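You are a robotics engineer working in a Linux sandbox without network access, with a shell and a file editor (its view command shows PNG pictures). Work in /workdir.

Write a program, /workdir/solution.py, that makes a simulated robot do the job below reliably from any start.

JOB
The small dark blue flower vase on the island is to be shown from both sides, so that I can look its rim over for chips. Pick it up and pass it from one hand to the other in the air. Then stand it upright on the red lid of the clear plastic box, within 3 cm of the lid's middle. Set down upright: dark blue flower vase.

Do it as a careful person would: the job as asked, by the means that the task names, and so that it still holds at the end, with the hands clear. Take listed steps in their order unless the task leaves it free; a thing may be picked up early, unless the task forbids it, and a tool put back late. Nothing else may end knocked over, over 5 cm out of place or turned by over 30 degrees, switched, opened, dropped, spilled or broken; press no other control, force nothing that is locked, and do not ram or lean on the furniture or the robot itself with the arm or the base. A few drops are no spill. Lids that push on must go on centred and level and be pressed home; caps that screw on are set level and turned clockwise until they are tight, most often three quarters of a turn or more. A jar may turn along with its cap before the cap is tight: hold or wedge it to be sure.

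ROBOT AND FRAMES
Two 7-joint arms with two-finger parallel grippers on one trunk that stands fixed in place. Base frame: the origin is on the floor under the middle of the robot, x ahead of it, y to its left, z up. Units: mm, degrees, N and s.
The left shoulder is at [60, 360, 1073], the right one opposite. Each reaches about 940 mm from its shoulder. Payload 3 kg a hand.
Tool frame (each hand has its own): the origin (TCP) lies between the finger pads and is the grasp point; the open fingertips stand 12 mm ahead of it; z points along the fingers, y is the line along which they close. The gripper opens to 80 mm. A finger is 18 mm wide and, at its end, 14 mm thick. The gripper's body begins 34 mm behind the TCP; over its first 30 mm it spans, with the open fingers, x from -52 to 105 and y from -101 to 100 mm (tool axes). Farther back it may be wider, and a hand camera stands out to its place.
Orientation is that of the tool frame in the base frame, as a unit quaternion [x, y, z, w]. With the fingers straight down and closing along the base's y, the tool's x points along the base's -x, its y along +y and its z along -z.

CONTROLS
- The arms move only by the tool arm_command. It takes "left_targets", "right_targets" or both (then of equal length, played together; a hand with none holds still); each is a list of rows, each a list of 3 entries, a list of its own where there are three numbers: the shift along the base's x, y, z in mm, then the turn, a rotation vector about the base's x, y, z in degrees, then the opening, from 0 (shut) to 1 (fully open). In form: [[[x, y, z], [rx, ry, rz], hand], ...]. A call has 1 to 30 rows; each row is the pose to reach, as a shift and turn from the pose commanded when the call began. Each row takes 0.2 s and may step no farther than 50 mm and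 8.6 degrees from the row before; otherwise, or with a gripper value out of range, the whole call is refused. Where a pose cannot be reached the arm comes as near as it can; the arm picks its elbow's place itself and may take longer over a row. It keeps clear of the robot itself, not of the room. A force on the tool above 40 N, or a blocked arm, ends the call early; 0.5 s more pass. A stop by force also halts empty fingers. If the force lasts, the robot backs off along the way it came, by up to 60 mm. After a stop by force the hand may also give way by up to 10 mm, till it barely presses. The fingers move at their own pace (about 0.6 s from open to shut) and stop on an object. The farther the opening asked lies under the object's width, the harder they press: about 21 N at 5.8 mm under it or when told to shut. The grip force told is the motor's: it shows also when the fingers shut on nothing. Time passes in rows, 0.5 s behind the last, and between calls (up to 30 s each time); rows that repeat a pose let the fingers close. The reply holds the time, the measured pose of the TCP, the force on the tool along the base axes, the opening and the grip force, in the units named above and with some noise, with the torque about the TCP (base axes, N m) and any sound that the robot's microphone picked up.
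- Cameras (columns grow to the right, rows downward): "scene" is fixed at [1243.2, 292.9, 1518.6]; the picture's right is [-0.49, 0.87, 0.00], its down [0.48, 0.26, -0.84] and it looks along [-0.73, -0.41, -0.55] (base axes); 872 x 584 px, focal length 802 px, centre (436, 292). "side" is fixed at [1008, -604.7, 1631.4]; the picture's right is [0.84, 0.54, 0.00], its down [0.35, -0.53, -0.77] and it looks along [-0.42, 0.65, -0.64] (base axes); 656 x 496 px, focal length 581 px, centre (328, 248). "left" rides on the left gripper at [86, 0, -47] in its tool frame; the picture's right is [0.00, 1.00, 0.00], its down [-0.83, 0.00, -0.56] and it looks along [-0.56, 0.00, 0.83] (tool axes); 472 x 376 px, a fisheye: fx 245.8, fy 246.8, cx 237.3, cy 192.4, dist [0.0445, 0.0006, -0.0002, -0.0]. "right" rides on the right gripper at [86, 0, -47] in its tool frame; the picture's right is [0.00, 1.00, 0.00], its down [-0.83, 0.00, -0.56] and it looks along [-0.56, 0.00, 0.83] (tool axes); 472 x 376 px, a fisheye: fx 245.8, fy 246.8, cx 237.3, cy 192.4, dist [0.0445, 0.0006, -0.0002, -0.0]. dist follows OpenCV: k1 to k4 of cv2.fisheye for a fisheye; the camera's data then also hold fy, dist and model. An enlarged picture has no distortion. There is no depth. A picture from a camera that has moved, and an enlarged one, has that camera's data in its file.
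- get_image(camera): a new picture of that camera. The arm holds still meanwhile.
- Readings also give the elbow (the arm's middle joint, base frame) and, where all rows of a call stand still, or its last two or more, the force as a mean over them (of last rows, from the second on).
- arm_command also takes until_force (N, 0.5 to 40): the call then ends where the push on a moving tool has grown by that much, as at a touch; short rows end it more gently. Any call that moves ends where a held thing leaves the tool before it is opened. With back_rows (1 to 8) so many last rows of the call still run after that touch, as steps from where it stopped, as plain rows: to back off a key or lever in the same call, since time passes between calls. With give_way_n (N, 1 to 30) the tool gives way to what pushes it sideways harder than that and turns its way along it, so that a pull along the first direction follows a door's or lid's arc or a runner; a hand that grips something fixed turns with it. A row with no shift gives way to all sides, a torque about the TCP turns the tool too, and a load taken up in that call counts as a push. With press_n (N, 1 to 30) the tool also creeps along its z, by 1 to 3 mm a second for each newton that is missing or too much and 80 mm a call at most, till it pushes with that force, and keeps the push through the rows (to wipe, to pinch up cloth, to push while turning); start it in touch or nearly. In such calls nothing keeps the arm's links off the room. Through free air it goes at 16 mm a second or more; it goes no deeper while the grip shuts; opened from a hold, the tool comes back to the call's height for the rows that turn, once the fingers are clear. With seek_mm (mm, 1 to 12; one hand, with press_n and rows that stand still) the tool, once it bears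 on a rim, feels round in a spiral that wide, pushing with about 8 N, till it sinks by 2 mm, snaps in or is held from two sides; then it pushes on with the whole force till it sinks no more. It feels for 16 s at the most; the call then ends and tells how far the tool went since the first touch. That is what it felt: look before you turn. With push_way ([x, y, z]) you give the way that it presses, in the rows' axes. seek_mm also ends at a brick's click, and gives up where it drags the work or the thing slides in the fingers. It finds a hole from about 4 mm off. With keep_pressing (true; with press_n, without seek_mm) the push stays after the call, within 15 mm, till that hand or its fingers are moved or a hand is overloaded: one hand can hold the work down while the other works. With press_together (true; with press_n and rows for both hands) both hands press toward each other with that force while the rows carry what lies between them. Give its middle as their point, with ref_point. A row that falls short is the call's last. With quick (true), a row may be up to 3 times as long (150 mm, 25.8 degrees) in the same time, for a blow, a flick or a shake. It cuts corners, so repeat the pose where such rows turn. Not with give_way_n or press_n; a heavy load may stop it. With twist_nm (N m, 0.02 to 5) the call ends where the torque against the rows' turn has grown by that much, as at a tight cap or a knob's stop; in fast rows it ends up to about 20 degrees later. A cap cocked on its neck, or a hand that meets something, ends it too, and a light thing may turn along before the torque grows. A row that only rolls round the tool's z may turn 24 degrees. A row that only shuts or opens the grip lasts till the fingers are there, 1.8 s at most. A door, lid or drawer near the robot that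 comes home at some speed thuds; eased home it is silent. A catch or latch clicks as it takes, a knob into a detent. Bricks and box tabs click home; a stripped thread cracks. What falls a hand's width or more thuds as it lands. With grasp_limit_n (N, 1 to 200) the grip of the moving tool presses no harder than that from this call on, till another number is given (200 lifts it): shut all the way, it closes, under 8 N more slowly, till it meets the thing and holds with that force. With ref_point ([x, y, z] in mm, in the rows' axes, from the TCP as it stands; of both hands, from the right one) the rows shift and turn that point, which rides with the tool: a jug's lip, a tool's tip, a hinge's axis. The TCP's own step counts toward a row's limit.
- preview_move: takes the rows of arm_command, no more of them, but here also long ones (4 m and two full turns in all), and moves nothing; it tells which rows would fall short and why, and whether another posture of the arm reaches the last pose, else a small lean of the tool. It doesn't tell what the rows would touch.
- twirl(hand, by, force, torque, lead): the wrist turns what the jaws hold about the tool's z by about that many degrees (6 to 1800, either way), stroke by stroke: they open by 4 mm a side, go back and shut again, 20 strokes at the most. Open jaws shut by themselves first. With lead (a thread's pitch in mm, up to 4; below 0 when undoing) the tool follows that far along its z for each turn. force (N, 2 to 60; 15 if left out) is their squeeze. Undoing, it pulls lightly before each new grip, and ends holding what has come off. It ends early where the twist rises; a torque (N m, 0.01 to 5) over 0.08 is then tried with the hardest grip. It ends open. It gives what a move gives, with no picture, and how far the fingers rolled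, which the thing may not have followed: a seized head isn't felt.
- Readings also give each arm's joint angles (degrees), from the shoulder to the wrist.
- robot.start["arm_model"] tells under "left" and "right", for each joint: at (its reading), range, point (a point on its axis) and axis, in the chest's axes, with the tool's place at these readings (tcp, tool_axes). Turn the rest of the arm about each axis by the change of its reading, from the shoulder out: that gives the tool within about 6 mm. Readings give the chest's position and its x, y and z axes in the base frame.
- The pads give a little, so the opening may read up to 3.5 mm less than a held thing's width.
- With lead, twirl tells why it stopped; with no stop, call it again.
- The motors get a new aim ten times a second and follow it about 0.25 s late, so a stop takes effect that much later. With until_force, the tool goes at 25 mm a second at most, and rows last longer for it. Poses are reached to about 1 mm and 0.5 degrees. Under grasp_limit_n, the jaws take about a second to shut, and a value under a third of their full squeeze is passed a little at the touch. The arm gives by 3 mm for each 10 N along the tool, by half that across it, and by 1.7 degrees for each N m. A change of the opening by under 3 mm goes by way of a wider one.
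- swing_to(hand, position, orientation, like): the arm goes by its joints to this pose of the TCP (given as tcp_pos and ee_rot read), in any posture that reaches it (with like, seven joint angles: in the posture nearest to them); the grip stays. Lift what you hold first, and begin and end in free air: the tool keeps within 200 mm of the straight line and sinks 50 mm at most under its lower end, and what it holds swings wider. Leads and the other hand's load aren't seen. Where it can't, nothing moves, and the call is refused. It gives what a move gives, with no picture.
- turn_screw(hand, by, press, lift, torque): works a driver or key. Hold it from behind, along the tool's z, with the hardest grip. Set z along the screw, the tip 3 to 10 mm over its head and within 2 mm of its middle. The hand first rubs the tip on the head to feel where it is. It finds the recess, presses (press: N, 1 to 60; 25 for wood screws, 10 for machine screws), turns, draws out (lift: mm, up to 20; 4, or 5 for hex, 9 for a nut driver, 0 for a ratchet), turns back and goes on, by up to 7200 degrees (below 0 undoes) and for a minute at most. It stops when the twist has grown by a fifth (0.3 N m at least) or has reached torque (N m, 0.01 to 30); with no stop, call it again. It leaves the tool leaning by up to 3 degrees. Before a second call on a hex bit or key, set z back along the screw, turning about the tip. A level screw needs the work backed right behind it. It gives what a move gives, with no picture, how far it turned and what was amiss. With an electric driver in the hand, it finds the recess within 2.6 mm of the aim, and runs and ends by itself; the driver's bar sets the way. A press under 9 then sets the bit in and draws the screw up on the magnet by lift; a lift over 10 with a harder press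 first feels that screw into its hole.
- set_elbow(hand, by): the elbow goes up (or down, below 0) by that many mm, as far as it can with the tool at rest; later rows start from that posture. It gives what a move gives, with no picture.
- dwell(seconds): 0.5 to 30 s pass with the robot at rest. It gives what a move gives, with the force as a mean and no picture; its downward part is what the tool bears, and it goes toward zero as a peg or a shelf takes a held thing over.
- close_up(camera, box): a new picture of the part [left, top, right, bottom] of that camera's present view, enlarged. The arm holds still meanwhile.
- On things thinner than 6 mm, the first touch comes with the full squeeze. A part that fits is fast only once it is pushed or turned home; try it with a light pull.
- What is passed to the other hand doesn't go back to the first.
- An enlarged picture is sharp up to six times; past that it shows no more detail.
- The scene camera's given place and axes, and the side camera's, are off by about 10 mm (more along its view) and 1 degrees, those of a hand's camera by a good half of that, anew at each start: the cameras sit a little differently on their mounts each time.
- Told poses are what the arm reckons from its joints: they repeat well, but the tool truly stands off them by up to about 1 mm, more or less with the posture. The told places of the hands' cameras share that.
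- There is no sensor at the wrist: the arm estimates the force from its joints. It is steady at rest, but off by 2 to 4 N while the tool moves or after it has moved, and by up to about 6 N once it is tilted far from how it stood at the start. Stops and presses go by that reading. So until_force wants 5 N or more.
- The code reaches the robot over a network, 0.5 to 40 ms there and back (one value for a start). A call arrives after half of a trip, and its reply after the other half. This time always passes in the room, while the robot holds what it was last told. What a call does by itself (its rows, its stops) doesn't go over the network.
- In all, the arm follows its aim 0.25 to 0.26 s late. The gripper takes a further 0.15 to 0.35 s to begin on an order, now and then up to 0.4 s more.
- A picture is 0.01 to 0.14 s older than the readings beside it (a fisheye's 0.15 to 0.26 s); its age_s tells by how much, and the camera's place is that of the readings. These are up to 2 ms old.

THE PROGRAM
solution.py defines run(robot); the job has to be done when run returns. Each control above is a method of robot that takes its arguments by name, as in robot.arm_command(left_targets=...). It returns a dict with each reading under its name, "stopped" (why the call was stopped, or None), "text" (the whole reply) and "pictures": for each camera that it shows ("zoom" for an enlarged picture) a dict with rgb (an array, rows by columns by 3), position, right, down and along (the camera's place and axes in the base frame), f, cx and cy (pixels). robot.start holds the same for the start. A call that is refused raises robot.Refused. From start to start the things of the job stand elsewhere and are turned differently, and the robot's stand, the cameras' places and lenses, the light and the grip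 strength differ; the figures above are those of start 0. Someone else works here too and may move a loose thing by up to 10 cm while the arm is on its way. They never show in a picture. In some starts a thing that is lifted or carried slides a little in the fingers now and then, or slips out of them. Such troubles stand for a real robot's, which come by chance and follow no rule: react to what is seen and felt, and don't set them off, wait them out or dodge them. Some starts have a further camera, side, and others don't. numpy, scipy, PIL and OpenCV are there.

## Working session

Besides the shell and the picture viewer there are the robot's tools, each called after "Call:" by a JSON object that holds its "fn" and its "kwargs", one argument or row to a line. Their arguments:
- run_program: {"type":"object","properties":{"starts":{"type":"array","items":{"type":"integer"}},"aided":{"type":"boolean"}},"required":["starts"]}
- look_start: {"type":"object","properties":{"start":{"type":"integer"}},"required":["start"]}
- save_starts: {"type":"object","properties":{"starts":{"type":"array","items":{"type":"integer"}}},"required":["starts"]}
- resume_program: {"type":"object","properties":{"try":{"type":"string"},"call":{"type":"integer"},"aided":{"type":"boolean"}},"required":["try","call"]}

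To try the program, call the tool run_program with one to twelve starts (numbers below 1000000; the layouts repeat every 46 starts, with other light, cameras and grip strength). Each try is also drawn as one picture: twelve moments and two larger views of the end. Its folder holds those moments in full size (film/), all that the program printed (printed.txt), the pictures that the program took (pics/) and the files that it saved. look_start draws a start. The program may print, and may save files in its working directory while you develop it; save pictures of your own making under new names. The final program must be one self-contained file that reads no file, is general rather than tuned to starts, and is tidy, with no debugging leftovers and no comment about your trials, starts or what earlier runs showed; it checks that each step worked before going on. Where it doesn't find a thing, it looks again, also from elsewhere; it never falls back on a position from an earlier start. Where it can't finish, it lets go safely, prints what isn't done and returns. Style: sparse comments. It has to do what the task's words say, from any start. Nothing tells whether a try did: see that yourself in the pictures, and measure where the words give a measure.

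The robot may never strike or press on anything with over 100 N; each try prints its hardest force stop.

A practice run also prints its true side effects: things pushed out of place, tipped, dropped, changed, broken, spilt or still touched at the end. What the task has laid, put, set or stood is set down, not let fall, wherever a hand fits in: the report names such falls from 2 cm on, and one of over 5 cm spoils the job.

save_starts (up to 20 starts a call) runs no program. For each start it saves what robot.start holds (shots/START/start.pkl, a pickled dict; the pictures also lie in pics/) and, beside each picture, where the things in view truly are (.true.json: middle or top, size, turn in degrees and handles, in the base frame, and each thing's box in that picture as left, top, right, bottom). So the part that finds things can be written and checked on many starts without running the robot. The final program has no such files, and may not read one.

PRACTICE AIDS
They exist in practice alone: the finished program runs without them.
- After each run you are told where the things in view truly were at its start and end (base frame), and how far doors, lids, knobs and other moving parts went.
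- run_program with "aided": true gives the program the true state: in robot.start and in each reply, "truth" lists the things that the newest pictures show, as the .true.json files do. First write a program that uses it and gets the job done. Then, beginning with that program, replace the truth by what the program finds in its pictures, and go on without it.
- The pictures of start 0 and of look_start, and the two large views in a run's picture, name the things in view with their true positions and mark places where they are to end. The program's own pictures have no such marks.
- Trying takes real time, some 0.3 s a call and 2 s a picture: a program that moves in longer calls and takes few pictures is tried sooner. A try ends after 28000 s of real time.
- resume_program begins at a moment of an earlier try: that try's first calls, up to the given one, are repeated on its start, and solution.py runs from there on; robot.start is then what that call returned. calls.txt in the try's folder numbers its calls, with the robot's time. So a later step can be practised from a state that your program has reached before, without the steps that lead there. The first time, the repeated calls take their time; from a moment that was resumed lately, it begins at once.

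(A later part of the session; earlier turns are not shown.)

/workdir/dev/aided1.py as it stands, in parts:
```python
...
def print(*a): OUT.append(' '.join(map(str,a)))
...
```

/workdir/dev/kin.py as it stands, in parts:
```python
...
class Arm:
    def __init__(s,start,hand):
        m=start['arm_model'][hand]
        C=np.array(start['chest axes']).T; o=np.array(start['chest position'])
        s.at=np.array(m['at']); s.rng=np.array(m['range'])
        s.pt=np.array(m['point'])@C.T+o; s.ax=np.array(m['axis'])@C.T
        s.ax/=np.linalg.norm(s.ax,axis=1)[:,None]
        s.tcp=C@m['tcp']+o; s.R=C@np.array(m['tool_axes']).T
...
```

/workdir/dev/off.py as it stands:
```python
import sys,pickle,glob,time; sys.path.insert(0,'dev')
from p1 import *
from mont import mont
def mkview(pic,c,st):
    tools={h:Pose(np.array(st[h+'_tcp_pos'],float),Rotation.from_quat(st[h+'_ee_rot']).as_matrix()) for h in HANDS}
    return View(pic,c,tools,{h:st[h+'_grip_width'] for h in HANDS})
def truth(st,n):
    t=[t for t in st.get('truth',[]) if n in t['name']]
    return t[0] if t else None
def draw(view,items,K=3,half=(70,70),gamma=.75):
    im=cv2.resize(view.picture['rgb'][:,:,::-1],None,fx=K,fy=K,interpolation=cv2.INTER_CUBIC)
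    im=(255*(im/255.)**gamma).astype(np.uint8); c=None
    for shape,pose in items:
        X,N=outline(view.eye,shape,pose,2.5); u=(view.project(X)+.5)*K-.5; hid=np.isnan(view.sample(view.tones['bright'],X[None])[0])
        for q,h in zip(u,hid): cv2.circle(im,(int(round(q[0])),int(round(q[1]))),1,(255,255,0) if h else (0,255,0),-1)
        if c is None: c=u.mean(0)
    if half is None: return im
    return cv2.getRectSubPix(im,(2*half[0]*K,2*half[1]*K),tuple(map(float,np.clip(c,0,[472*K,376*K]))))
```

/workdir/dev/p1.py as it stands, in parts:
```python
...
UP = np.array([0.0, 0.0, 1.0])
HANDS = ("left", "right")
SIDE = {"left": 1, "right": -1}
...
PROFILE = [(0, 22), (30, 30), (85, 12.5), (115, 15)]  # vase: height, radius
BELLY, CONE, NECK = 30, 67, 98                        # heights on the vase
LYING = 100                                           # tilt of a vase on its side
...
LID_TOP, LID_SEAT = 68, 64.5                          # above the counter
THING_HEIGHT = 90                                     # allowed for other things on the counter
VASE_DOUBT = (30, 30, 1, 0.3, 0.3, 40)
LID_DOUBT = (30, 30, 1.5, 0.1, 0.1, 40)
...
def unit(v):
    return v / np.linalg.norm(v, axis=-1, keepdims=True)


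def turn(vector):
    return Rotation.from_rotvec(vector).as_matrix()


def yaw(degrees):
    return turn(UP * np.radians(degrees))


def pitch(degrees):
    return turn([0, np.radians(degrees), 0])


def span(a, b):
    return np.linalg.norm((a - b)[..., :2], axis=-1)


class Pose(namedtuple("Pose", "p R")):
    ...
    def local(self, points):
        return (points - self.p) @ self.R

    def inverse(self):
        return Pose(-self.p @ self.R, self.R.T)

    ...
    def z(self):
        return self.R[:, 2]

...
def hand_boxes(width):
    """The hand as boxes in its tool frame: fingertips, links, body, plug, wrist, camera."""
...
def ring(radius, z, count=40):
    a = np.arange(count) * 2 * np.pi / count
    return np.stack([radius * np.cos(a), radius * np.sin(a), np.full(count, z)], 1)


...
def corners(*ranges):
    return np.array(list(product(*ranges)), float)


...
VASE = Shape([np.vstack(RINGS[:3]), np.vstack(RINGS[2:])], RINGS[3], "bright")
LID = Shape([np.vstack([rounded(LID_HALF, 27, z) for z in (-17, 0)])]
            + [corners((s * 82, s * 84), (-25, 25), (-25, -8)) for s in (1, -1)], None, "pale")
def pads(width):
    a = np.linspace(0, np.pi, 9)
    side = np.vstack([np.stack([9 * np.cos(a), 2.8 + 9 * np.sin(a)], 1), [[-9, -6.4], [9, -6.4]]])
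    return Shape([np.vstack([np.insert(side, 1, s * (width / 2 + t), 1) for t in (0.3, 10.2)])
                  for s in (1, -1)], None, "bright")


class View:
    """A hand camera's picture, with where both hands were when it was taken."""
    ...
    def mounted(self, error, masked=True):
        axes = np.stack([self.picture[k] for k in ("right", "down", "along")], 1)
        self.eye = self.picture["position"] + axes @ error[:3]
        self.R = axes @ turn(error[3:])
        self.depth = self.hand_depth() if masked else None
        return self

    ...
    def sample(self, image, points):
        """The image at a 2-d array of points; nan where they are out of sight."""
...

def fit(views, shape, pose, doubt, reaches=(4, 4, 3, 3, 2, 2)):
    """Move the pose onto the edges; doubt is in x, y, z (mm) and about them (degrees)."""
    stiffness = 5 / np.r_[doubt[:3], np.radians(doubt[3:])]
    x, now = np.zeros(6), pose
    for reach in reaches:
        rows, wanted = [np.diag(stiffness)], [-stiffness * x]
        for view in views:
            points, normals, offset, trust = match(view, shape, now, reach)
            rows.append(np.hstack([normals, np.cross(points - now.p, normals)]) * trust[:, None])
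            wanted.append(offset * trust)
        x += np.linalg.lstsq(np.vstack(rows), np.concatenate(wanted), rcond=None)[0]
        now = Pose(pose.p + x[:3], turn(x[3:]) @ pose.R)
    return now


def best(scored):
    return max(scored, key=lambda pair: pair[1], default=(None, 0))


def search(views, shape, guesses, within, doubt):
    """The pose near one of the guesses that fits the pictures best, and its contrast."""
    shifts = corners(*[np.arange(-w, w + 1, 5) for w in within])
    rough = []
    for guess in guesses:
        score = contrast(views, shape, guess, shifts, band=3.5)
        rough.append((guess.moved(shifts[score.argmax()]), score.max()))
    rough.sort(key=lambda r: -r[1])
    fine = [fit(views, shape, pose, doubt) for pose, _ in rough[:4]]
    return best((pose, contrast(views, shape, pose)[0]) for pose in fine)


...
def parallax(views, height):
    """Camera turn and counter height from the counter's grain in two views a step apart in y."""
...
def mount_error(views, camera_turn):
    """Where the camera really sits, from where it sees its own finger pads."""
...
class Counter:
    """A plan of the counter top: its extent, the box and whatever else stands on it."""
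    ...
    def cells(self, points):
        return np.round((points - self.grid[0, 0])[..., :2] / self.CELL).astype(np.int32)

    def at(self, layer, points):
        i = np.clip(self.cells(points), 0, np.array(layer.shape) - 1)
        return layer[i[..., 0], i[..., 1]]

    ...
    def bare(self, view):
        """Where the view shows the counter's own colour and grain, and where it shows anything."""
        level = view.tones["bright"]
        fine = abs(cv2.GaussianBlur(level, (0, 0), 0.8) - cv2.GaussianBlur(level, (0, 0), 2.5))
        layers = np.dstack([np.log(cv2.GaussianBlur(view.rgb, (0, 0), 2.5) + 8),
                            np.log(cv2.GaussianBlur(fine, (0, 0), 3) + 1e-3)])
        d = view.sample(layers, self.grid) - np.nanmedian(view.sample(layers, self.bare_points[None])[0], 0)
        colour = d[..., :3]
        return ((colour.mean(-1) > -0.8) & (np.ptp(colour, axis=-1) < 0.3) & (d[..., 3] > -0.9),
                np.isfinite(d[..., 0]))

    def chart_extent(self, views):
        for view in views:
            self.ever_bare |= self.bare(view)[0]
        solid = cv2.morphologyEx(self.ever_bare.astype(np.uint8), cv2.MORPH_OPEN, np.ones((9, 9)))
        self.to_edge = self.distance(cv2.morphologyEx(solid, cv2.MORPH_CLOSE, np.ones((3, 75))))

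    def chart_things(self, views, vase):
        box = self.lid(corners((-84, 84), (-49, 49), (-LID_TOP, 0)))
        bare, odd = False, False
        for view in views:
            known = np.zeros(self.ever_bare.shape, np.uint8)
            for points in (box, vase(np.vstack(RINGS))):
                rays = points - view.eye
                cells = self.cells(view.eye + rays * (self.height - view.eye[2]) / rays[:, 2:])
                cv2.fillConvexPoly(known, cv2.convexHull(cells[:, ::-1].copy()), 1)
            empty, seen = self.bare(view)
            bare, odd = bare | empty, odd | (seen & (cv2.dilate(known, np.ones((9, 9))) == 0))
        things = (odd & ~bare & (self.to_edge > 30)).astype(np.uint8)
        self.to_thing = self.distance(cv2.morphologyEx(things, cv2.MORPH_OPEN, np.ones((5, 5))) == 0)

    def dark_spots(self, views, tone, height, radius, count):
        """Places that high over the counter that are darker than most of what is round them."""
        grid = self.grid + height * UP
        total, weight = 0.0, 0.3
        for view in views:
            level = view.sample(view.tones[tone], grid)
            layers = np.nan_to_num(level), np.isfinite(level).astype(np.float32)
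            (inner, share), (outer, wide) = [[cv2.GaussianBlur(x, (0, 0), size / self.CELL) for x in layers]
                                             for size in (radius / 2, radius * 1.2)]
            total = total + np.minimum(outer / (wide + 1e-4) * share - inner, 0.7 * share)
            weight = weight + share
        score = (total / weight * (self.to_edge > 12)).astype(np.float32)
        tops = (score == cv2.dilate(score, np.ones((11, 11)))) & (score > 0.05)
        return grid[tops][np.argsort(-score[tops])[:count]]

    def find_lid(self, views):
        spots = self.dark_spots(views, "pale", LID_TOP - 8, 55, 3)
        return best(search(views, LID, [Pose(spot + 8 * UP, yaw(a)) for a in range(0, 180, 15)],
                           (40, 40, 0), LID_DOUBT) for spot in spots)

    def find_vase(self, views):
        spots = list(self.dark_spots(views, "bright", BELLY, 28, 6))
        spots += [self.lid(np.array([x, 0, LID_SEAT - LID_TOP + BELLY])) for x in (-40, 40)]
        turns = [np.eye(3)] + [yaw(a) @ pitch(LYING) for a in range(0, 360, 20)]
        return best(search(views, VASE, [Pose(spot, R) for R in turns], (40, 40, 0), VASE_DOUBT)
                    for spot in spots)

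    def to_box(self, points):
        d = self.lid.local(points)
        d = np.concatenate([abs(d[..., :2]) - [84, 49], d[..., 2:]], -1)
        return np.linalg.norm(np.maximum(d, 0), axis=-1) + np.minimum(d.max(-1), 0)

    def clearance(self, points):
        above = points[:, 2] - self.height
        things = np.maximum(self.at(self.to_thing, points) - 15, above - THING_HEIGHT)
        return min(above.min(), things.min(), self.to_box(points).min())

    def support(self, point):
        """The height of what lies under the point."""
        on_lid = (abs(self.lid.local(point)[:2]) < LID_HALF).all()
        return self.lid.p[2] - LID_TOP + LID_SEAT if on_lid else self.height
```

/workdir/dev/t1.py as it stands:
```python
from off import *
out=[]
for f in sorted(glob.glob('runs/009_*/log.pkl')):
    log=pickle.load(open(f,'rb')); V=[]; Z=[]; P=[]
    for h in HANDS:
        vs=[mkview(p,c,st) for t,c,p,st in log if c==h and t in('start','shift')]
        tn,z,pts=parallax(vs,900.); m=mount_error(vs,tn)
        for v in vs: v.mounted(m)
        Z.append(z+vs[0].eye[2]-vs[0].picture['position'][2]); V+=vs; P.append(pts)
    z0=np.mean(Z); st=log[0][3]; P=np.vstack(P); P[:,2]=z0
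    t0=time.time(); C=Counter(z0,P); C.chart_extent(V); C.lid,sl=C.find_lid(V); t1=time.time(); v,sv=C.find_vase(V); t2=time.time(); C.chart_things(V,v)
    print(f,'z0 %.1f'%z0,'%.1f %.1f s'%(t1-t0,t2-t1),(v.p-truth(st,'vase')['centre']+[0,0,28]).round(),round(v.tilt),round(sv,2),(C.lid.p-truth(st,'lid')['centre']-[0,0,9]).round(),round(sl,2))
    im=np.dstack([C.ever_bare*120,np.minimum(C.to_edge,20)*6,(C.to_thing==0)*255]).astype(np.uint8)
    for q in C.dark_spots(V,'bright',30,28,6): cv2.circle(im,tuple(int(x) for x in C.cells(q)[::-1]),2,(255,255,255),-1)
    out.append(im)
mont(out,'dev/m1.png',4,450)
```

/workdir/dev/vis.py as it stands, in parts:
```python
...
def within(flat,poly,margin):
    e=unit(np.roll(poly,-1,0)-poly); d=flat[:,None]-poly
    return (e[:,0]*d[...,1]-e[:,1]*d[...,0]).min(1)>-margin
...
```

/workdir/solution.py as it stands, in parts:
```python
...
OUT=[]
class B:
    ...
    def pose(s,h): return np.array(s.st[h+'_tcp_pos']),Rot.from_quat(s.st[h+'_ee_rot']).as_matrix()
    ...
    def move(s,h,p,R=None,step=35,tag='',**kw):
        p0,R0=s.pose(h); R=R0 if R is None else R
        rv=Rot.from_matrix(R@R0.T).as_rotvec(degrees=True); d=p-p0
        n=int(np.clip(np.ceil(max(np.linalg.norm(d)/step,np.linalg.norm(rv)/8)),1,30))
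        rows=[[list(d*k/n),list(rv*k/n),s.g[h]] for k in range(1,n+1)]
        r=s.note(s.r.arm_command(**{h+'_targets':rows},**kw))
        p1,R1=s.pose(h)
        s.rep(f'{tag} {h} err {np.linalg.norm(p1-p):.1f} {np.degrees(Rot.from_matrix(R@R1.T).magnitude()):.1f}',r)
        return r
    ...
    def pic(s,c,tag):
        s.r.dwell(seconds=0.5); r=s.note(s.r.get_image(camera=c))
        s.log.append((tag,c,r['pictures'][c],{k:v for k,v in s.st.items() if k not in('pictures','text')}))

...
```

View /workdir/dev/m1.png

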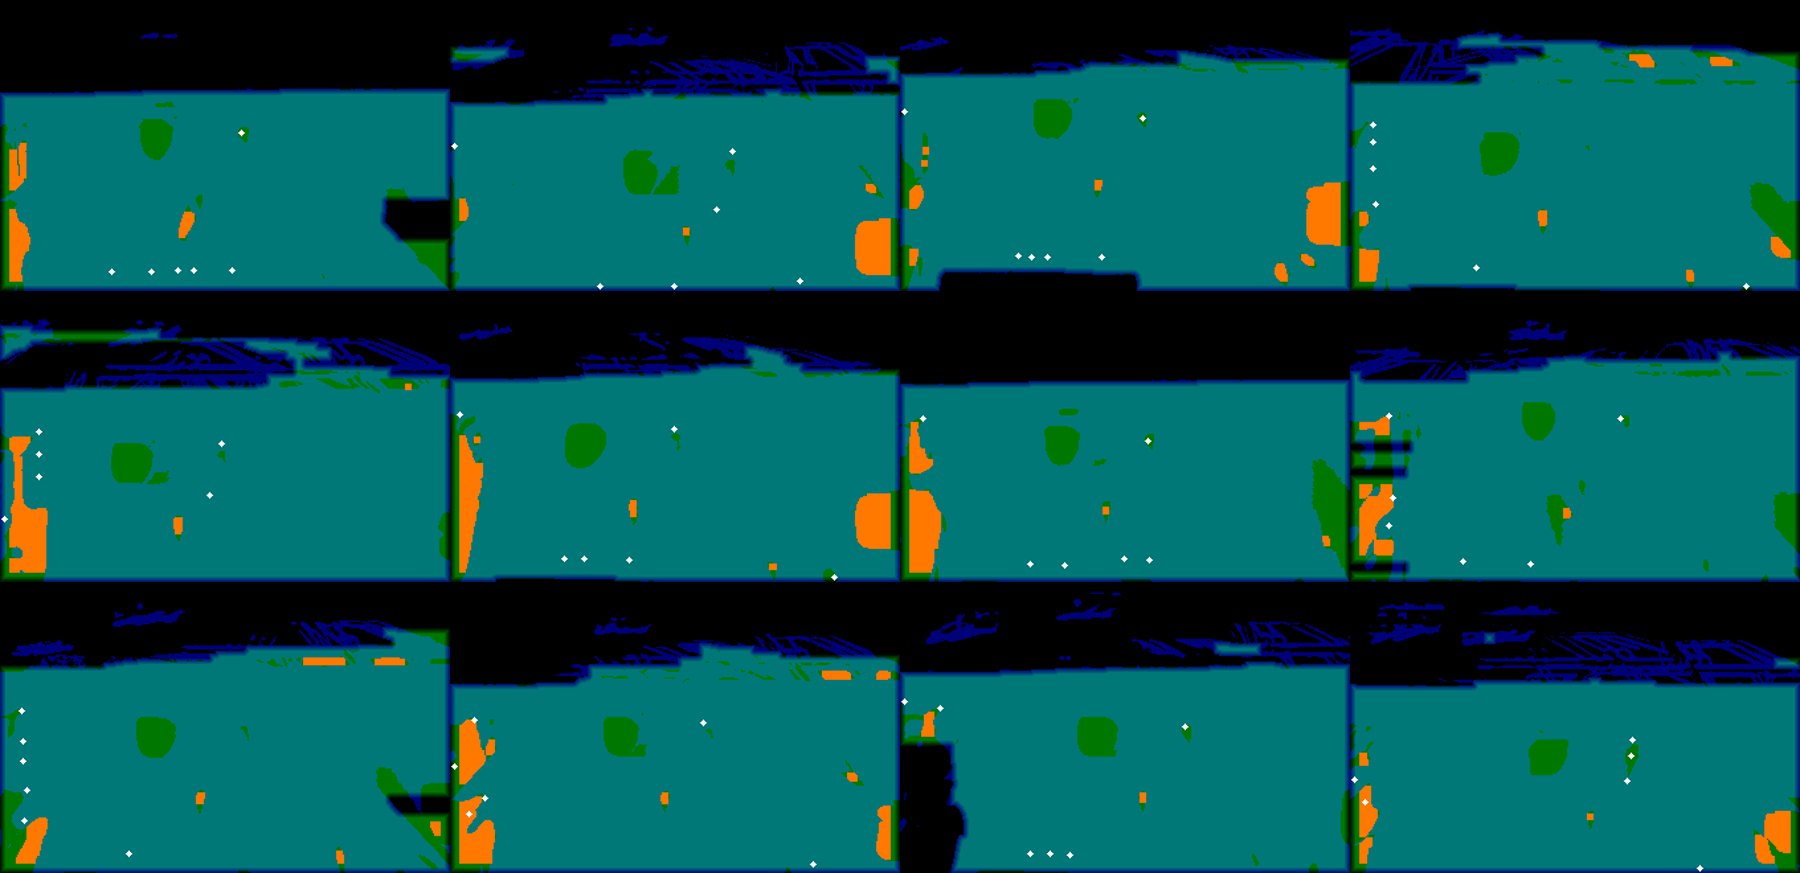

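```bash
cd /workdir; python3 - <<'E'
s=open('dev/p1.py').read()
s=s.replace("(colour.mean(-1) > -0.8) & (np.ptp(colour, axis=-1) < 0.3) & (d[..., 3] > -0.9)","(colour.mean(-1) > -0.4) & (np.ptp(colour, axis=-1) < 0.2) & (d[..., 3] > -0.9)")
a=s.index('    def dark_spots('); b=s.index('    def find_lid(')
s=s[:a]+'''    def dark_spots(self, views, tone, height, radius, count):
        """Places that high over the counter that look darker than what is round them at that radius."""
        grid = self.grid[::2, ::2] + height * UP
        total, weight = 0.0, 0.3
        for view in views:
            level = cv2.GaussianBlur(np.exp(view.tones[tone]), (0, 0), 2)
            level = np.minimum(level / np.nanmedian(view.sample(level, self.bare_points[None])), 1)
            ray = unit(grid - view.eye)
            u = unit(np.cross(ray, UP))
            inner, outer = [np.sort([view.sample(level, grid + a * u + b * np.cross(ray, u))
                                     for a, b, _ in ring(r, 0, 8)], 0) for r in (radius / 3, radius)]
            rise = outer[2:4].mean(0) - inner[:7].mean(0)
            total, weight = total + np.nan_to_num(rise), weight + np.isfinite(rise)
        score = (total / weight * (self.at(self.to_edge, grid) > 0)).astype(np.float32)
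        tops = (score == cv2.dilate(score, np.ones((9, 9)))) & (score > 0.05)
        return grid[tops][np.argsort(-score[tops])[:count]]

'''+s[b:]
s=s.replace('LID_TOP - 8, 55, 3)','LID_TOP - 8, 105, 3)').replace('BELLY, 28, 6)','BELLY, 45, 5)')
s=s.replace('''        things = (odd & ~bare & (self.to_edge > 30)).astype(np.uint8)''','''        things = (odd & ~bare & (self.to_edge > 30) & (self.to_box(self.grid) > 60)).astype(np.uint8)''')
open('dev/p1.py','w').write(s)
s=open('dev/t1.py').read()
s=s.replace("for q in C.dark_spots(V,'bright',30,28,6): cv2.circle(im,tuple(int(x) for x in C.cells(q)[::-1]),2,(255,255,255),-1)","for k,q in enumerate(C.dark_spots(V,'bright',30,45,5)): cv2.putText(im,str(k),tuple(int(x) for x in C.cells(q)[::-1]),0,.4,(255,255,255))\n    print('    seed err',(C.dark_spots(V,'bright',30,45,5)[0]-v.p).round(),(C.dark_spots(V,'pale',60,105,5)[0]-C.lid.p).round())")
open('dev/t1.py','w').write(s)
E
python3 dev/t1.py
```

```text
runs/009_start11/log.pkl z0 915.6 2.7 5.9 s [-1.  0.  2.] 0 0.87 [-1.  1.  1.] 0.86
    seed err [-9. -2.  0.] [-1. -1. -8.]
runs/009_start12/log.pkl z0 915.0 2.6 5.4 s [-4. -1.  1.] 0 0.83 [-4. -1.  1.] 0.85
    seed err [112. -35.   0.] [  0. -17.  -8.]
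runs/009_start17/log.pkl z0 916.1 2.5 5.2 s [-3. -1.  2.] 0 0.84 [-2. -0.  2.] 0.9
    seed err [510. 447.   0.] [-3.  0. -8.]
runs/009_start18/log.pkl z0 914.5 2.5 5.5 s [-3. -2.  0.] 0 0.81 [-4. -2. -0.] 0.88
    seed err [-15.   0.   0.] [-6.  2. -7.]
runs/009_start2/log.pkl z0 913.8 2.7 6.1 s [-5. -1. -0.] 0 0.81 [-6. -1. -0.] 0.83
    seed err [105. -37.   0.] [-6. -3. -8.]
runs/009_start24/log.pkl z0 916.5 2.7 5.7 s [-5. -0.  2.] 0 0.8 [-7. -0.  2.] 0.86
    seed err [ 99. -28.   0.] [-11.  -2.  -8.]
runs/009_start26/log.pkl z0 913.6 2.6 5.4 s [-1.  0. -0.] 0 0.88 [-1.  1. -1.] 0.82
    seed err [-9. -5.  0.] [-1. -4. -8.]
runs/009_start28/log.pkl z0 915.4 2.4 5.3 s [-3. -1.  2.] 0 0.8 [-2. -1.  1.] 0.88
    seed err [-11.   3.  -0.] [-4. 29. -8.]
runs/009_start29/log.pkl z0 914.1 2.7 6.1 s [-2.  1.  0.] 0 0.74 [-2. -0. -0.] 0.85
    seed err [-16.   0.   0.] [-8.  3. -8.]
runs/009_start4/log.pkl z0 914.9 2.7 5.8 s [-5. -1.  1.] 0 0.81 [-6.  0.  1.] 0.91
    seed err [-16.  -3.  -0.] [ -7. -18.  -8.]
runs/009_start6/log.pkl z0 916.3 2.8 5.9 s [-3. -1.  2.] 0 0.85 [-3. -1.  2.] 0.86
    seed err [-7.  1.  0.] [-7. -5. -8.]
runs/009_start8/log.pkl z0 914.5 2.3 4.3 s [-1. -2.  0.] 0 0.87 [-2. -1.  1.] 0.87
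    seed err [-11.   3.   0.] [-2.  4. -9.]
```

View /workdir/dev/m1.png

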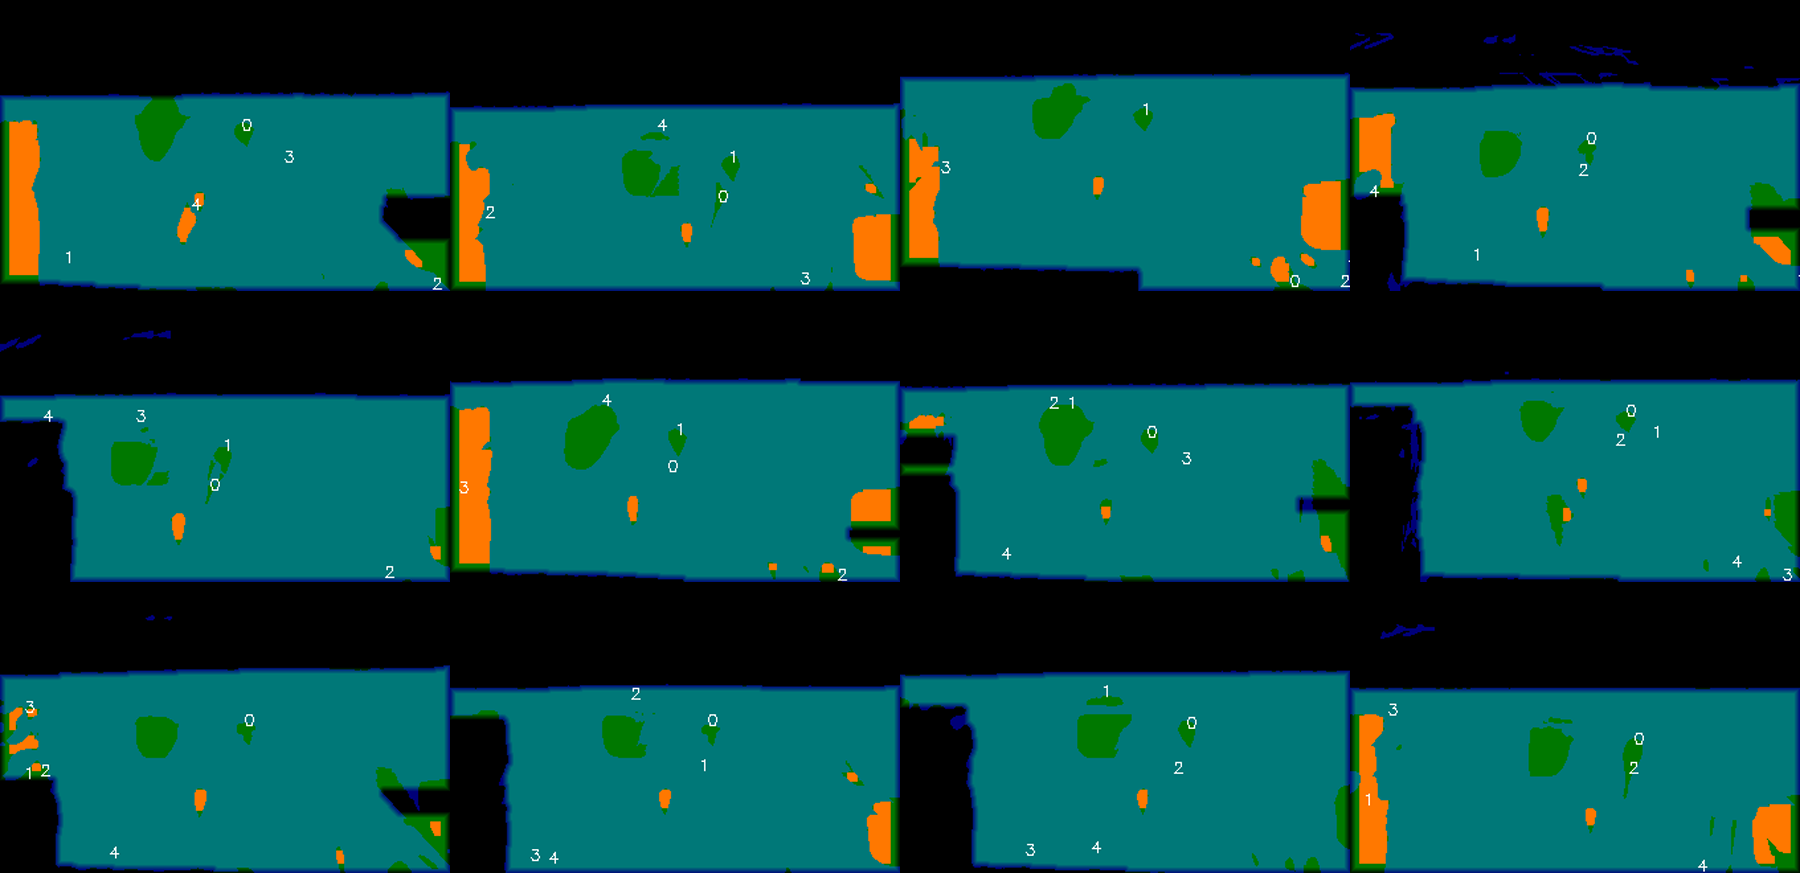

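```bash
cd /workdir; python3 - <<'E'
s=open('dev/p1.py').read()
s=s.replace('''def fit(views, shape, pose, doubt, reaches=(4, 4, 3, 3, 2, 2)):
    """Move the pose onto the edges; doubt is in x, y, z (mm) and about them (degrees)."""''','''def fit(views, shape, pose, doubt, pivot):
    """Move the pose onto the edges; doubt is along x, y, z (mm) and about them (degrees) at the pivot."""''')
s=s.replace('''    x, now = np.zeros(6), pose
    for reach in reaches:''','''    x, now, pivot = np.zeros(6), pose, pose(pivot)
    for reach in (4, 4, 3, 3, 2, 2):''')
s=s.replace("np.cross(points - now.p, normals)","np.cross(points - pivot - x[:3], normals)")
s=s.replace("now = Pose(pose.p + x[:3], turn(x[3:]) @ pose.R)","now = Pose(pivot + x[:3], turn(x[3:])) * pose.moved(-pivot)")
s=s.replace("def search(views, shape, guesses, within, doubt):","def search(views, shape, guesses, within, doubt, pivot=np.zeros(3)):")
s=s.replace("fit(views, shape, pose, doubt) for","fit(views, shape, pose, doubt, pivot) for")
open('dev/p1.py','w').write(s)
E
cat > dev/p2.py <<'E'


# ------------------------------------------------------------------ motion

class Setback(Exception):
    """A step didn't work; the job goes on from where things now are."""


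class Stuck(Exception):
    """The job can't be finished."""


def aim(heading, dip):
    """Tool axes for fingers that point to the heading and dip below level, camera on top."""
    return yaw(heading) @ pitch(dip) @ np.array([[0, 0, 1], [0, -1, 0], [1, 0, 0]])


def grasp_at(height, dip, spin=0):
    """A tool pose in the vase's frame, with the vase's axis in the middle of the pads."""
    R = aim(0, dip) @ yaw(spin)
    return Pose((height - BELLY) * UP - 1.5 * R[:, 2], R)


def backed(tool, back, up=0):
    return tool.moved(up * UP - back * tool.z)


def path(start, waypoints, step, degrees=7):
    poses = []
    for a, b in zip([start, *waypoints], waypoints):
        spin = Rotation.from_matrix(b.R @ a.R.T).as_rotvec()
        n = max(np.linalg.norm(b.p - a.p) / step, np.degrees(np.linalg.norm(spin)) / degrees, 1)
        n = int(np.ceil(n - 1e-6))
        poses += [Pose(a.p + (b.p - a.p) * k / n, turn(spin * k / n) @ a.R) for k in range(1, n + 1)]
    return poses


def lowest(vase):
    return vase(VASE_POINTS)[:, 2].min()


def raised(vase, level):
    return vase.moved((level - lowest(vase)) * UP)


def heading_of(vase):
    """The heading of a frame that was made as a yaw after a pitch."""
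    return np.degrees(np.arctan2(-vase.R[0, 1], vase.R[1, 1]))


def surface(boxes):
    points = [corners(*[np.linspace(a, b, int((b - a) / 25) + 2) for a, b in zip(*box)]) for box in boxes]
    return np.vstack([p[((p == box[0]) | (p == box[1])).any(1)] for p, box in zip(points, boxes)])


VASE_POINTS = np.vstack([ring(np.interp(z, *zip(*PROFILE)), z - BELLY, 16) for z in (0, 30, 58, 85, 115)])
HAND_POINTS = surface(hand_boxes(80))
LOOKING_DOWN = aim(180, 90)


class Arms:
    def __init__(self, robot):
        self.robot, self.state = robot, dict(robot.start)
        self.opening = dict.fromkeys(HANDS, 1.0)
        self.mount = dict.fromkeys(HANDS, np.zeros(6))
        chest = Pose(np.array(self.state["chest position"]), np.array(self.state["chest axes"]).T)
        self.shoulder = {h: chest(np.array(self.state["arm_model"][h]["point"][1])) for h in HANDS}

    def call(self, name, **arguments):
        reply = getattr(self.robot, name)(**arguments)
        self.state.update(reply)
        return reply

    def tool(self, hand):
        return Pose(np.array(self.state[f"{hand}_tcp_pos"], float),
                    Rotation.from_quat(self.state[f"{hand}_ee_rot"]).as_matrix())

    def width(self, hand):
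        return self.state[f"{hand}_grip_width"]

    def holds(self, hand):
        return self.opening[hand] == 0 and self.width(hand) > 15

    def rows(self, hand, poses):
        now = self.tool(hand)
        return {f"{hand}_targets": [
            [(pose.p - now.p).tolist(), Rotation.from_matrix(pose.R @ now.R.T).as_rotvec(degrees=True).tolist(),
             self.opening[hand]] for pose in poses]}

    def command(self, hand, poses, **options):
        return self.call("arm_command", **self.rows(hand, poses), **options)["stopped"]

    def reaches(self, hand, waypoints):
        poses = path(self.tool(hand), waypoints, 400, 60)
        try:
            return "every row is in reach" in self.robot.preview_move(**self.rows(hand, poses))["text"]
        except self.robot.Refused:
            return False

    def move(self, hand, *waypoints, step=40, slack=6, **options):
        rest = waypoints
        while rest:
            poses = path(self.tool(hand), rest, step)
            stopped = self.command(hand, poses[:30], **options)
            if stopped:
                raise Setback(f"the {hand} hand was stopped: {stopped}")
            if np.linalg.norm(self.tool(hand).p - poses[:30][-1].p) > slack:
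                raise Setback(f"the {hand} hand fell short")
            rest = poses[30:]

    def grip(self, hand, width):
        self.opening[hand] = min(width / 80, 1.0)
        self.command(hand, [self.tool(hand)] * 3)

    def release(self, hand):
        """Open by steps, so that the pads don't drag what they held."""
        width = self.width(hand)
        for wider in (width + 5, width + 14, 80):
            self.grip(hand, wider)

    def look(self, *hands):
        self.call("dwell", seconds=0.5)
        views = []
        for hand in hands:
            picture = self.call("get_image", camera=hand)["pictures"][hand]
            view = View(picture, hand, {h: self.tool(h) for h in HANDS}, {h: self.width(h) for h in HANDS})
            views.append(view.mounted(self.mount[hand]))
        return views

    def bearing(self, hand, points):
        d = points - self.shoulder[hand]
        return np.degrees(np.arctan2(d[..., 1], d[..., 0]))

    def headings(self, hand, point):
        """Headings across the forearm; pointed along it, a level hand has its wrist on the counter."""
        return [self.bearing(hand, point) - SIDE[hand] * a for a in (40, 50, 32, 60, 25, 72)]


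# ----------------------------------------------------------------- the job

Meeting = namedtuple("Meeting", "spot headings")
Plan = namedtuple("Plan", "vase grasp route meeting")

LEVEL_GRASP = grasp_at(NECK, 8)
TAKING_GRASP = grasp_at(CONE, 5)
CARRY_HEIGHT, PASS_HEIGHT = 20, 56


class Job:
    def __init__(self, robot):
        self.arms = Arms(robot)
        self.counter = self.vase = None
        self.in_hand = {}
        self.passed = False

    def do(self):
        self.survey(self.calibrate())
        for _ in range(10):
            try:
                self.handle()
            except Setback as setback:
                print(f"Looking again, as {setback}.")
            self.let_go()
            self.survey()
            if self.passed and self.stands_on_lid():
                return
        raise Stuck("it didn't work in ten attempts")

    def handle(self):
        hand = "right" if self.passed else "left"
        plan = self.pick(hand)
        self.carry(hand, plan.route)
        if hand == "left" and plan.grasp is LEVEL_GRASP and self.vase.tilt < 45:
            self.pass_over(plan.meeting)
        if self.passed and self.vase.tilt < 45:
            self.place()

    def stands_on_lid(self):
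        lid = self.counter.lid
        return self.vase.tilt < 10 and span(self.vase.p, lid.p) < 22 and lowest(self.vase) > lid.p[2] - 15

    # -- looking

    def calibrate(self):
        """Find how the hand cameras sit and how high the counter is; gives the views taken."""
        arms = self.arms
        for _ in range(3):
            views, heights, bare = [], [], []
            for hand in HANDS:
                arms.mount[hand] = np.zeros(6)
                pair = arms.look(hand)
                outward = SIDE[hand] if abs(arms.tool(hand).p[1]) < 420 else -SIDE[hand]
                arms.move(hand, arms.tool(hand).moved([0, 80 * outward, 0]), slack=30)
                pair += arms.look(hand)
                found = parallax([view.mounted(np.zeros(6), masked=False) for view in pair],
                                 arms.shoulder[hand][2] - 170)
                if found:
                    arms.mount[hand] = mount_error(pair, found[0])
                    views += [view.mounted(arms.mount[hand]) for view in pair]
                    heights.append(found[1] + pair[0].eye[2] - pair[0].picture["position"][2])
                    bare.append(found[2])
            if len(heights) == 2 and np.ptp(heights) < 8:
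                bare = np.vstack(bare)
                bare[:, 2] = np.mean(heights)
                self.counter = Counter(np.mean(heights), bare)
                return views
            for hand in HANDS:
                arms.move(hand, arms.tool(hand).moved([60, 0, 0]), slack=100)
        raise Stuck("the counter can't be made out")

    def overview(self, middle):
        for hand in HANDS:
            side = SIDE[hand]
            place = [np.clip(middle[0] - 150, 450, 700), side * np.clip(side * middle[1] + 230, -60, 600),
                     self.counter.height + 310]
            try:
                self.arms.move(hand, Pose(np.array(place), LOOKING_DOWN), slack=80)
            except Setback as setback:
                print(f"Looking from here, as {setback}.")
        return self.arms.look(*HANDS)

    def survey(self, views=None):
        counter = self.counter
        middle = self.vase.p if self.vase else counter.grid.mean((0, 1))
        for shift in ((0, 0), (-100, -150), (-100, 150), (120, 0), (0, -300), (0, 300)):
            views = views or self.overview(middle + [*shift, 0])
            counter.chart_extent(views)
            lid, score = counter.find_lid(views)
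            if score > 0.5:
                counter.lid = lid
            if counter.lid:
                vase, score = counter.find_vase(views)
                if score > 0.55:
                    self.vase = vase
                    counter.chart_things(views, vase)
                    return
            views = None
        raise Stuck("the vase can't be found" if counter.lid else "the red lid can't be found")

    def track(self, hand):
        """Look at the vase till it is seen at rest; gives how far it is from where it was."""
        first = self.vase
        for _ in range(8):
            views, last = self.arms.look(hand), self.vase
            vase, score = search(views, VASE, [last], (10, 10, 0), VASE_DOUBT)
            if score < 0.5 or span(vase.p, last.p) > 4:
                spins = (0,) if last.tilt < 45 else range(-40, 41, 20)
                guesses = [Pose(last.p + shift, yaw(spin) @ last.R) for spin in spins
                           for shift in corners(range(-100, 101, 50), range(-100, 101, 50), [0])]
                vase, score = best([(vase, score), search(views, VASE, guesses, (25, 25, 0), VASE_DOUBT)])
            moved = np.linalg.norm(vase(NECK_POINT) - last(NECK_POINT))
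            if score < (0.25 if moved < 6 else 0.4):
                raise Setback("the vase isn't seen where it was")
            self.vase = Pose(np.r_[vase.p[:2], last.p[2]],
                             last.R if last.tilt < 45 else yaw(heading_of(vase)) @ pitch(LYING))
            if moved < 4:
                return np.linalg.norm(self.vase(NECK_POINT) - first(NECK_POINT))
        raise Setback("the vase doesn't come to rest")

    def held(self, hand):
        if not self.arms.holds(hand):
            raise Setback(f"the vase isn't in the {hand} hand")
        self.vase = self.arms.tool(hand) * self.in_hand[hand]
        return self.vase

    def sense_held(self, hand, swings=(0,)):
        """See how the vase sits in the fingers, where it may have slid or swung."""
        views = self.arms.look(*HANDS)
        tool, vase = self.arms.tool(hand), self.held(hand)
        guesses = [tool * Pose(np.zeros(3), pitch(a)) * self.in_hand[hand] for a in swings]
        doubt = 1.5 if len(swings) == 1 else 4
        vase, score = search(views, VASE, guesses, (0, 0, 20), (1.5, 1.5, 8, doubt, doubt, 0.1), vase.local(tool.p))
        if score > 0.3:
            self.in_hand[hand] = tool.inverse() * vase
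        return self.held(hand)

    # -- planning

    def clear(self, tools, margin=4):
        return all(self.counter.clearance(tool(HAND_POINTS)) > margin for tool in path(tools[0], tools, 20, 15))

    def route(self, hand, vase, grasp, goal, before=()):
        """Poses of the vase on the lowest clear way to the goal, or None."""
        counter = self.counter
        for height in (CARRY_HEIGHT, LID_TOP + 12, THING_HEIGHT + 12):
            level = max(counter.height + height, counter.support(vase.p) + 12)
            if vase.tilt > 45:
                turned = yaw(heading_of(goal))
                turns = [vase.R] + [turned @ pitch(a) for a in np.linspace(LYING, goal.tilt, 6)]
            else:
                turns = [goal.R]
            route = [raised(vase, level)] + [raised(Pose(goal.p, R), level) for R in turns] + [goal]
            poses = path(vase, route, 20, 15)
            least = min(4, counter.clearance(poses[0](VASE_POINTS)) - 1)
            tools = [pose * grasp for pose in route]
            if (all(counter.clearance(pose(VASE_POINTS)) > least for pose in poses) and self.clear(tools)
                    and self.arms.reaches(hand, [*before, *tools])):
                return route
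        return None

    def standing(self, spot, heading, height):
        return Pose(spot + (height + BELLY) * UP, yaw(heading))

    def taking(self, meeting):
        """The right hand's poses: waiting, ready and round the vase."""
        tool = self.standing(meeting.spot, meeting.headings["right"], PASS_HEIGHT) * TAKING_GRASP
        return [backed(tool, 190, 150), backed(tool, 70, 20), tool]

    def meetings(self):
        """Roomy places in reach of both hands, the best first."""
        counter, arms = self.counter, self.arms
        spots = counter.grid[::4, ::4].reshape(-1, 3)
        cost = (0.3 * span(spots, self.vase.p) + 0.1 * span(spots, counter.lid.p)
                + np.maximum(220 - counter.at(counter.to_edge, spots), 0)
                + 4 * np.maximum(150 - counter.to_box(spots), 0)
                + 4 * np.maximum(120 - counter.at(counter.to_thing, spots), 0))
        options = [{h: skew - 83 * SIDE[h] for h in HANDS} for skew in (0, -7, 7, -14, 14)]
        costs = np.array([cost + 4 * k for k in range(len(options))])
        for (k, headings), hand in product(enumerate(options), HANDS):
            wrists = spots + 150 * UP - 210 * yaw(headings[hand])[:, 0]
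            costs[k] += 4 * np.maximum(np.linalg.norm(wrists - arms.shoulder[hand], axis=1) - 755, 0)
            costs[k] += 10 * np.maximum(35 - SIDE[hand] * (arms.bearing(hand, spots) - headings[hand]), 0)
        for _ in range(12):
            k, i = np.unravel_index(costs.argmin(), costs.shape)
            costs[:, span(spots, spots[i]) < 45] = np.inf
            meeting = Meeting(spots[i], options[k])
            tools = self.taking(meeting)
            if self.passed or (self.clear(tools, 6) and arms.reaches("right", tools)):
                yield meeting

    def approach(self, vase, grasp):
        """The hand's stations on its way to the vase."""
        tool = vase * grasp
        level = np.hypot(*tool.z[:2]) if vase.tilt < 45 else 0
        return [backed(tool, 130, 130 * level), backed(tool, 90, 70 * level),
                backed(tool, 70, 10 * level), backed(tool, 38), tool]

    def grasps(self, hand):
        vase = self.vase
        if vase.tilt < 45:
            options = [(Pose(vase.p, yaw(heading)), grasp)
                       for grasp in (LEVEL_GRASP, grasp_at(NECK, 35), grasp_at(NECK, 60))
                       for heading in self.arms.headings(hand, vase.p)]
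        else:
            options = [(vase, grasp) for grasp in (LEVEL_GRASP, grasp_at(NECK, 25, 180))]
        for vase, grasp in options:
            stations = self.approach(vase, grasp)
            if self.clear(stations, 3) and self.arms.reaches(hand, stations):
                yield vase, grasp, stations

    def plan(self, hand):
        for vase, grasp, stations in self.grasps(hand):
            if self.passed and vase.tilt < 45:
                return Plan(vase, grasp, [vase.moved(12 * UP)], None)
            for meeting in self.meetings():
                heading = meeting.headings[hand]
                for heading in (heading,) if grasp is LEVEL_GRASP else (heading, heading + 25 * SIDE[hand]):
                    goal = self.standing(meeting.spot, heading, CARRY_HEIGHT)
                    route = self.route(hand, vase, grasp, goal, stations)
                    if route:
                        return Plan(vase, grasp, route, meeting)
        raise Stuck(f"the {hand} hand has no safe way to take the vase")

    # -- handling

    def pick(self, hand):
        arms = self.arms
        for _ in range(5):
            plan = self.plan(hand)
            self.vase = plan.vase
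            if hand == "left" and plan.vase.tilt < 45 and plan.grasp is LEVEL_GRASP:
                arms.move("right", self.taking(plan.meeting)[0])
            for k in range(4):
                arms.move(hand, self.approach(self.vase, plan.grasp)[k], step=(40, 25, 20, 15)[k])
                self.track(hand)
                if span(self.vase(NECK_POINT), plan.vase(NECK_POINT)) > 15:
                    arms.move(hand, backed(arms.tool(hand), 20 * k, 35 * k))
                    break
            else:
                arms.move(hand, self.vase * plan.grasp, step=10, until_force=12)
                arms.grip(hand, 0)
                self.in_hand[hand] = plan.grasp.inverse()
                if not 22 < arms.width(hand) < 33:
                    arms.release(hand)
                    raise Setback("the fingers didn't close on the vase's neck")
                return plan._replace(route=[self.vase.moved(plan.route[0].p - plan.vase.p), *plan.route[1:]])
        raise Setback("the vase keeps moving")

    def carry(self, hand, route):
        grasp = self.in_hand[hand].inverse()
        self.arms.move(hand, *[pose * grasp for pose in route], step=15)
        self.held(hand)

    def pass_over(self, meeting):
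        arms = self.arms
        waiting, ready, _ = self.taking(meeting)
        arms.move("right", waiting, ready, step=30)
        self.carry("left", [raised(self.held("left"), self.counter.height + PASS_HEIGHT)])
        vase = self.sense_held("left")
        giving = vase.local(arms.tool("left").p)[2] + BELLY
        height = min(CONE, giving - 30)
        if not 50 < height or vase.tilt > 8 or lowest(vase) < self.counter.height + 30:
            raise Setback("the vase has shifted too far in the left hand")
        tool = Pose(vase((height - BELLY) * UP) - 1.5 * ready.z, ready.R)
        arms.move("right", backed(tool, 45), tool, step=12, until_force=12)
        self.held("left")
        arms.grip("right", 0)
        self.in_hand["right"] = arms.tool("right").inverse() * self.held("left")
        if not 30 < arms.width("right") < 56:
            arms.release("right")
            raise Setback("the right hand didn't get hold of the vase")
        arms.grip("left", 80)
        self.held("right")
        self.passed = True
        arms.move("left", backed(arms.tool("left"), 60), backed(arms.tool("left"), 120, 50), step=30)

    def place(self):
        """Carry the vase over the middle of the lid, seeing the lid anew from there."""
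        arms, counter = self.arms, self.counter
        for _ in range(3):
            vase, tool, lid = self.held("right"), arms.tool("right"), counter.lid
            grasp = self.in_hand["right"].inverse()
            now = np.degrees(np.arctan2(tool.z[1], tool.z[0]))
            upright = turn(np.cross(vase.z, UP)) @ vase.R
            headings = sorted(arms.headings("right", lid.p), key=lambda heading: abs(heading - now))
            goals = (raised(Pose(lid.p, yaw(heading - now) @ upright), lid.p[2] + 12) for heading in headings)
            route = next(filter(None, (self.route("right", vase, grasp, goal) for goal in goals)), None)
            if not route:
                raise Stuck("the right hand has no safe way to the lid")
            self.carry("right", route)
            vase = self.sense_held("right")
            guesses = [lid.moved(shift) for shift in corners(range(-80, 81, 80), range(-80, 81, 80), [0])]
            seen, score = search(self.views, LID, guesses, (40, 40, 0), LID_DOUBT)
            if score > 0.4:
                counter.lid = seen
            if span(vase.p, counter.lid.p) < 8 and vase.tilt < 5:
                return

    def set_down(self, hand):
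        """Lower the vase till its support is felt."""
        arms = self.arms
        vase = self.held(hand)
        gap = lowest(vase) - self.counter.support(vase.p)
        if gap > 7:
            arms.command(hand, path(arms.tool(hand), [arms.tool(hand).moved((7 - gap) * UP)], 5), until_force=9)
        free = np.inf
        for _ in range(14):
            arms.command(hand, [arms.tool(hand).moved(-1.5 * UP)] * 3)
            push = arms.state[f"{hand}_contact_force"][2]
            if push > min(free + 3, 12) or not arms.holds(hand):
                break
            free = min(free, push)

    def let_go(self):
        """Set down what is held, open both hands and draw them back."""
        arms = self.arms
        for hand in HANDS:
            if arms.holds(hand):
                self.set_down(hand)
                arms.release(hand)
            elif arms.opening[hand] < 1:
                arms.grip(hand, 80)
        for hand in HANDS:
            tool = arms.tool(hand)
            rise = self.counter.height + 250 - tool.p[2]
            if rise > 0:
                out = backed(tool, 55, 10)
                arms.command(hand, path(tool, [out], 15) + path(out, [backed(tool, 70, rise)], 35))


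def run(robot):
    job = Job(robot)
    try:
        job.do()
        print("Done: the vase went from hand to hand and stands on the lid.")
    except (Stuck, Setback, robot.Refused) as reason:
        if job.counter:
            job.let_go()
        missing = "standing it on the lid" if job.passed else "passing the vase over and standing it on the lid"
        print(f"Not done: {missing}, as {reason}.")
E
python3 - <<'E'
s=open('/workdir/dev/p2.py').read()
s=s.replace('''HAND_POINTS =''','''NECK_POINT = (NECK - BELLY) * UP
HAND_POINTS =''')
s=s.replace('''        views = self.arms.look(*HANDS)
        tool, vase = self.arms.tool(hand), self.held(hand)''','''        tool, vase = self.arms.tool(hand), self.held(hand)''')
s=s.replace("def sense_held(self, hand, swings=(0,)):","def sense_held(self, hand, views, swings=(0,)):")
s=s.replace('self.sense_held("left")','self.sense_held("left", arms.look(*HANDS))')
s=s.replace('''            vase = self.sense_held("right")''','''            views = arms.look(*HANDS)
            vase = self.sense_held("right", views)''').replace("search(self.views, LID","search(views, LID")
open('/workdir/dev/p2.py','w').write(s)
E
cat > dev/debug.py <<'E'


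# ---- development wrapper
import pickle, time, traceback, sys
LOG=[]; OUT=[]; JOB=[None]
_print=print
def print(*a): OUT.append('## '+' '.join(map(str,a))); _print(*a)
def note(*a): OUT.append(' '.join(map(str,a)))
def tru(st,n):
    t=[t for t in st.get('truth') or [] if n in t['name']]
    return (t[0]['centre'],t[0]['tilt'],t[0]['yaw']) if t else None
def fmt(p): return None if p is None else '%s tilt %.0f hd %.0f'%(np.round(p(27.5*UP),1).tolist(),p.tilt,heading_of(p))
_call=Arms.call
def call(self,name,**kw):
    r=_call(self,name,**kw); st=self.state
    if name=='get_image':
        c=kw['camera']; LOG.append((sys._getframe(2).f_code.co_name,c,r['pictures'][c],{k:v for k,v in st.items() if k not in('pictures','text','arm_model')}))
    if name=='arm_command':
        h='left' if 'left_targets' in kw else 'right'
        snd=[l for l in r['text'].split('\n') if 'sound' in l]
        note('  t%.1f'%st['t'],h,len(kw[h+'_targets']),st[h+'_tcp_pos'],'w',st['left_grip_width'],st['right_grip_width'],'F',st[h+'_contact_force'],'elb',st[h+'_elbow'][2],'T',tru(st,'vase'),(r['stopped'] or '')[:80],*snd)
    return r
Arms.call=call
def wrap(cls,name,show):
    f=getattr(cls,name)
    def g(self,*a,**k):
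        t=time.process_time()
        r=f(self,*a,**k); note(name,'%.1fs'%(time.process_time()-t),show(self,r,a)); return r
    setattr(cls,name,g)
_search=search
def search(views,shape,guesses,within,*a):
    r=_search(views,shape,guesses,within,*a)
    if within[0]!=40 or len(guesses)==9: note('    search',shape.tone,len(guesses),r[0] and r[0].p.round(1).tolist(),'tilt %.1f'%r[0].tilt,'%.2f'%r[1])
    return r
V=lambda s,r,a:(fmt(s.vase),'T',tru(s.arms.state,'vase'))
wrap(Job,'calibrate',lambda s,r,a:(round(s.counter.height,1),[s.arms.mount[h][:3].round(1).tolist() for h in HANDS]))
wrap(Job,'survey',lambda s,r,a:(V(s,r,a),s.counter.lid.p.round(1).tolist(),tru(s.arms.state,'lid')))
wrap(Counter,'find_vase',lambda s,r,a:(fmt(r[0]),round(float(r[1]),2)))
wrap(Counter,'find_lid',lambda s,r,a:round(float(r[1]),2))
wrap(Job,'track',V); wrap(Job,'sense_held',V); wrap(Job,'set_down',V)
wrap(Job,'plan',lambda s,r,a:(fmt(r.vase),'grasp',r.grasp.z.round(2).tolist(),r.grasp.p.round().tolist(),r.meeting,len(r.route)))
wrap(Arms,'reaches',lambda s,r,a:(a[0],len(a[1]),r))
_init=Job.__init__
def init(self,robot): _init(self,robot); JOB[0]=self
Job.__init__=init
_run=run
def run(robot):
    try: _run(robot)
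    except Exception: print(traceback.format_exc())
    finally:
        j=JOB[0]
        pickle.dump({'log':LOG,'mount':j.arms.mount,'z0':j.counter and j.counter.height,'bare':j.counter and j.counter.bare_points},open('log.pkl','wb')); open('out.txt','w').write('\n'.join(OUT)+'\n')
E
cat > dev/build.sh <<'E'
#!/bin/bash
cd /workdir; cat dev/p1.py dev/p2.py > dev/final.py
cat dev/final.py "$@" > solution.py; python3 -c "import ast;ast.parse(open('solution.py').read())"; python3 -c "import solution"
E
chmod +x dev/build.sh; dev/build.sh dev/debug.py
```

```text
(no output)
```

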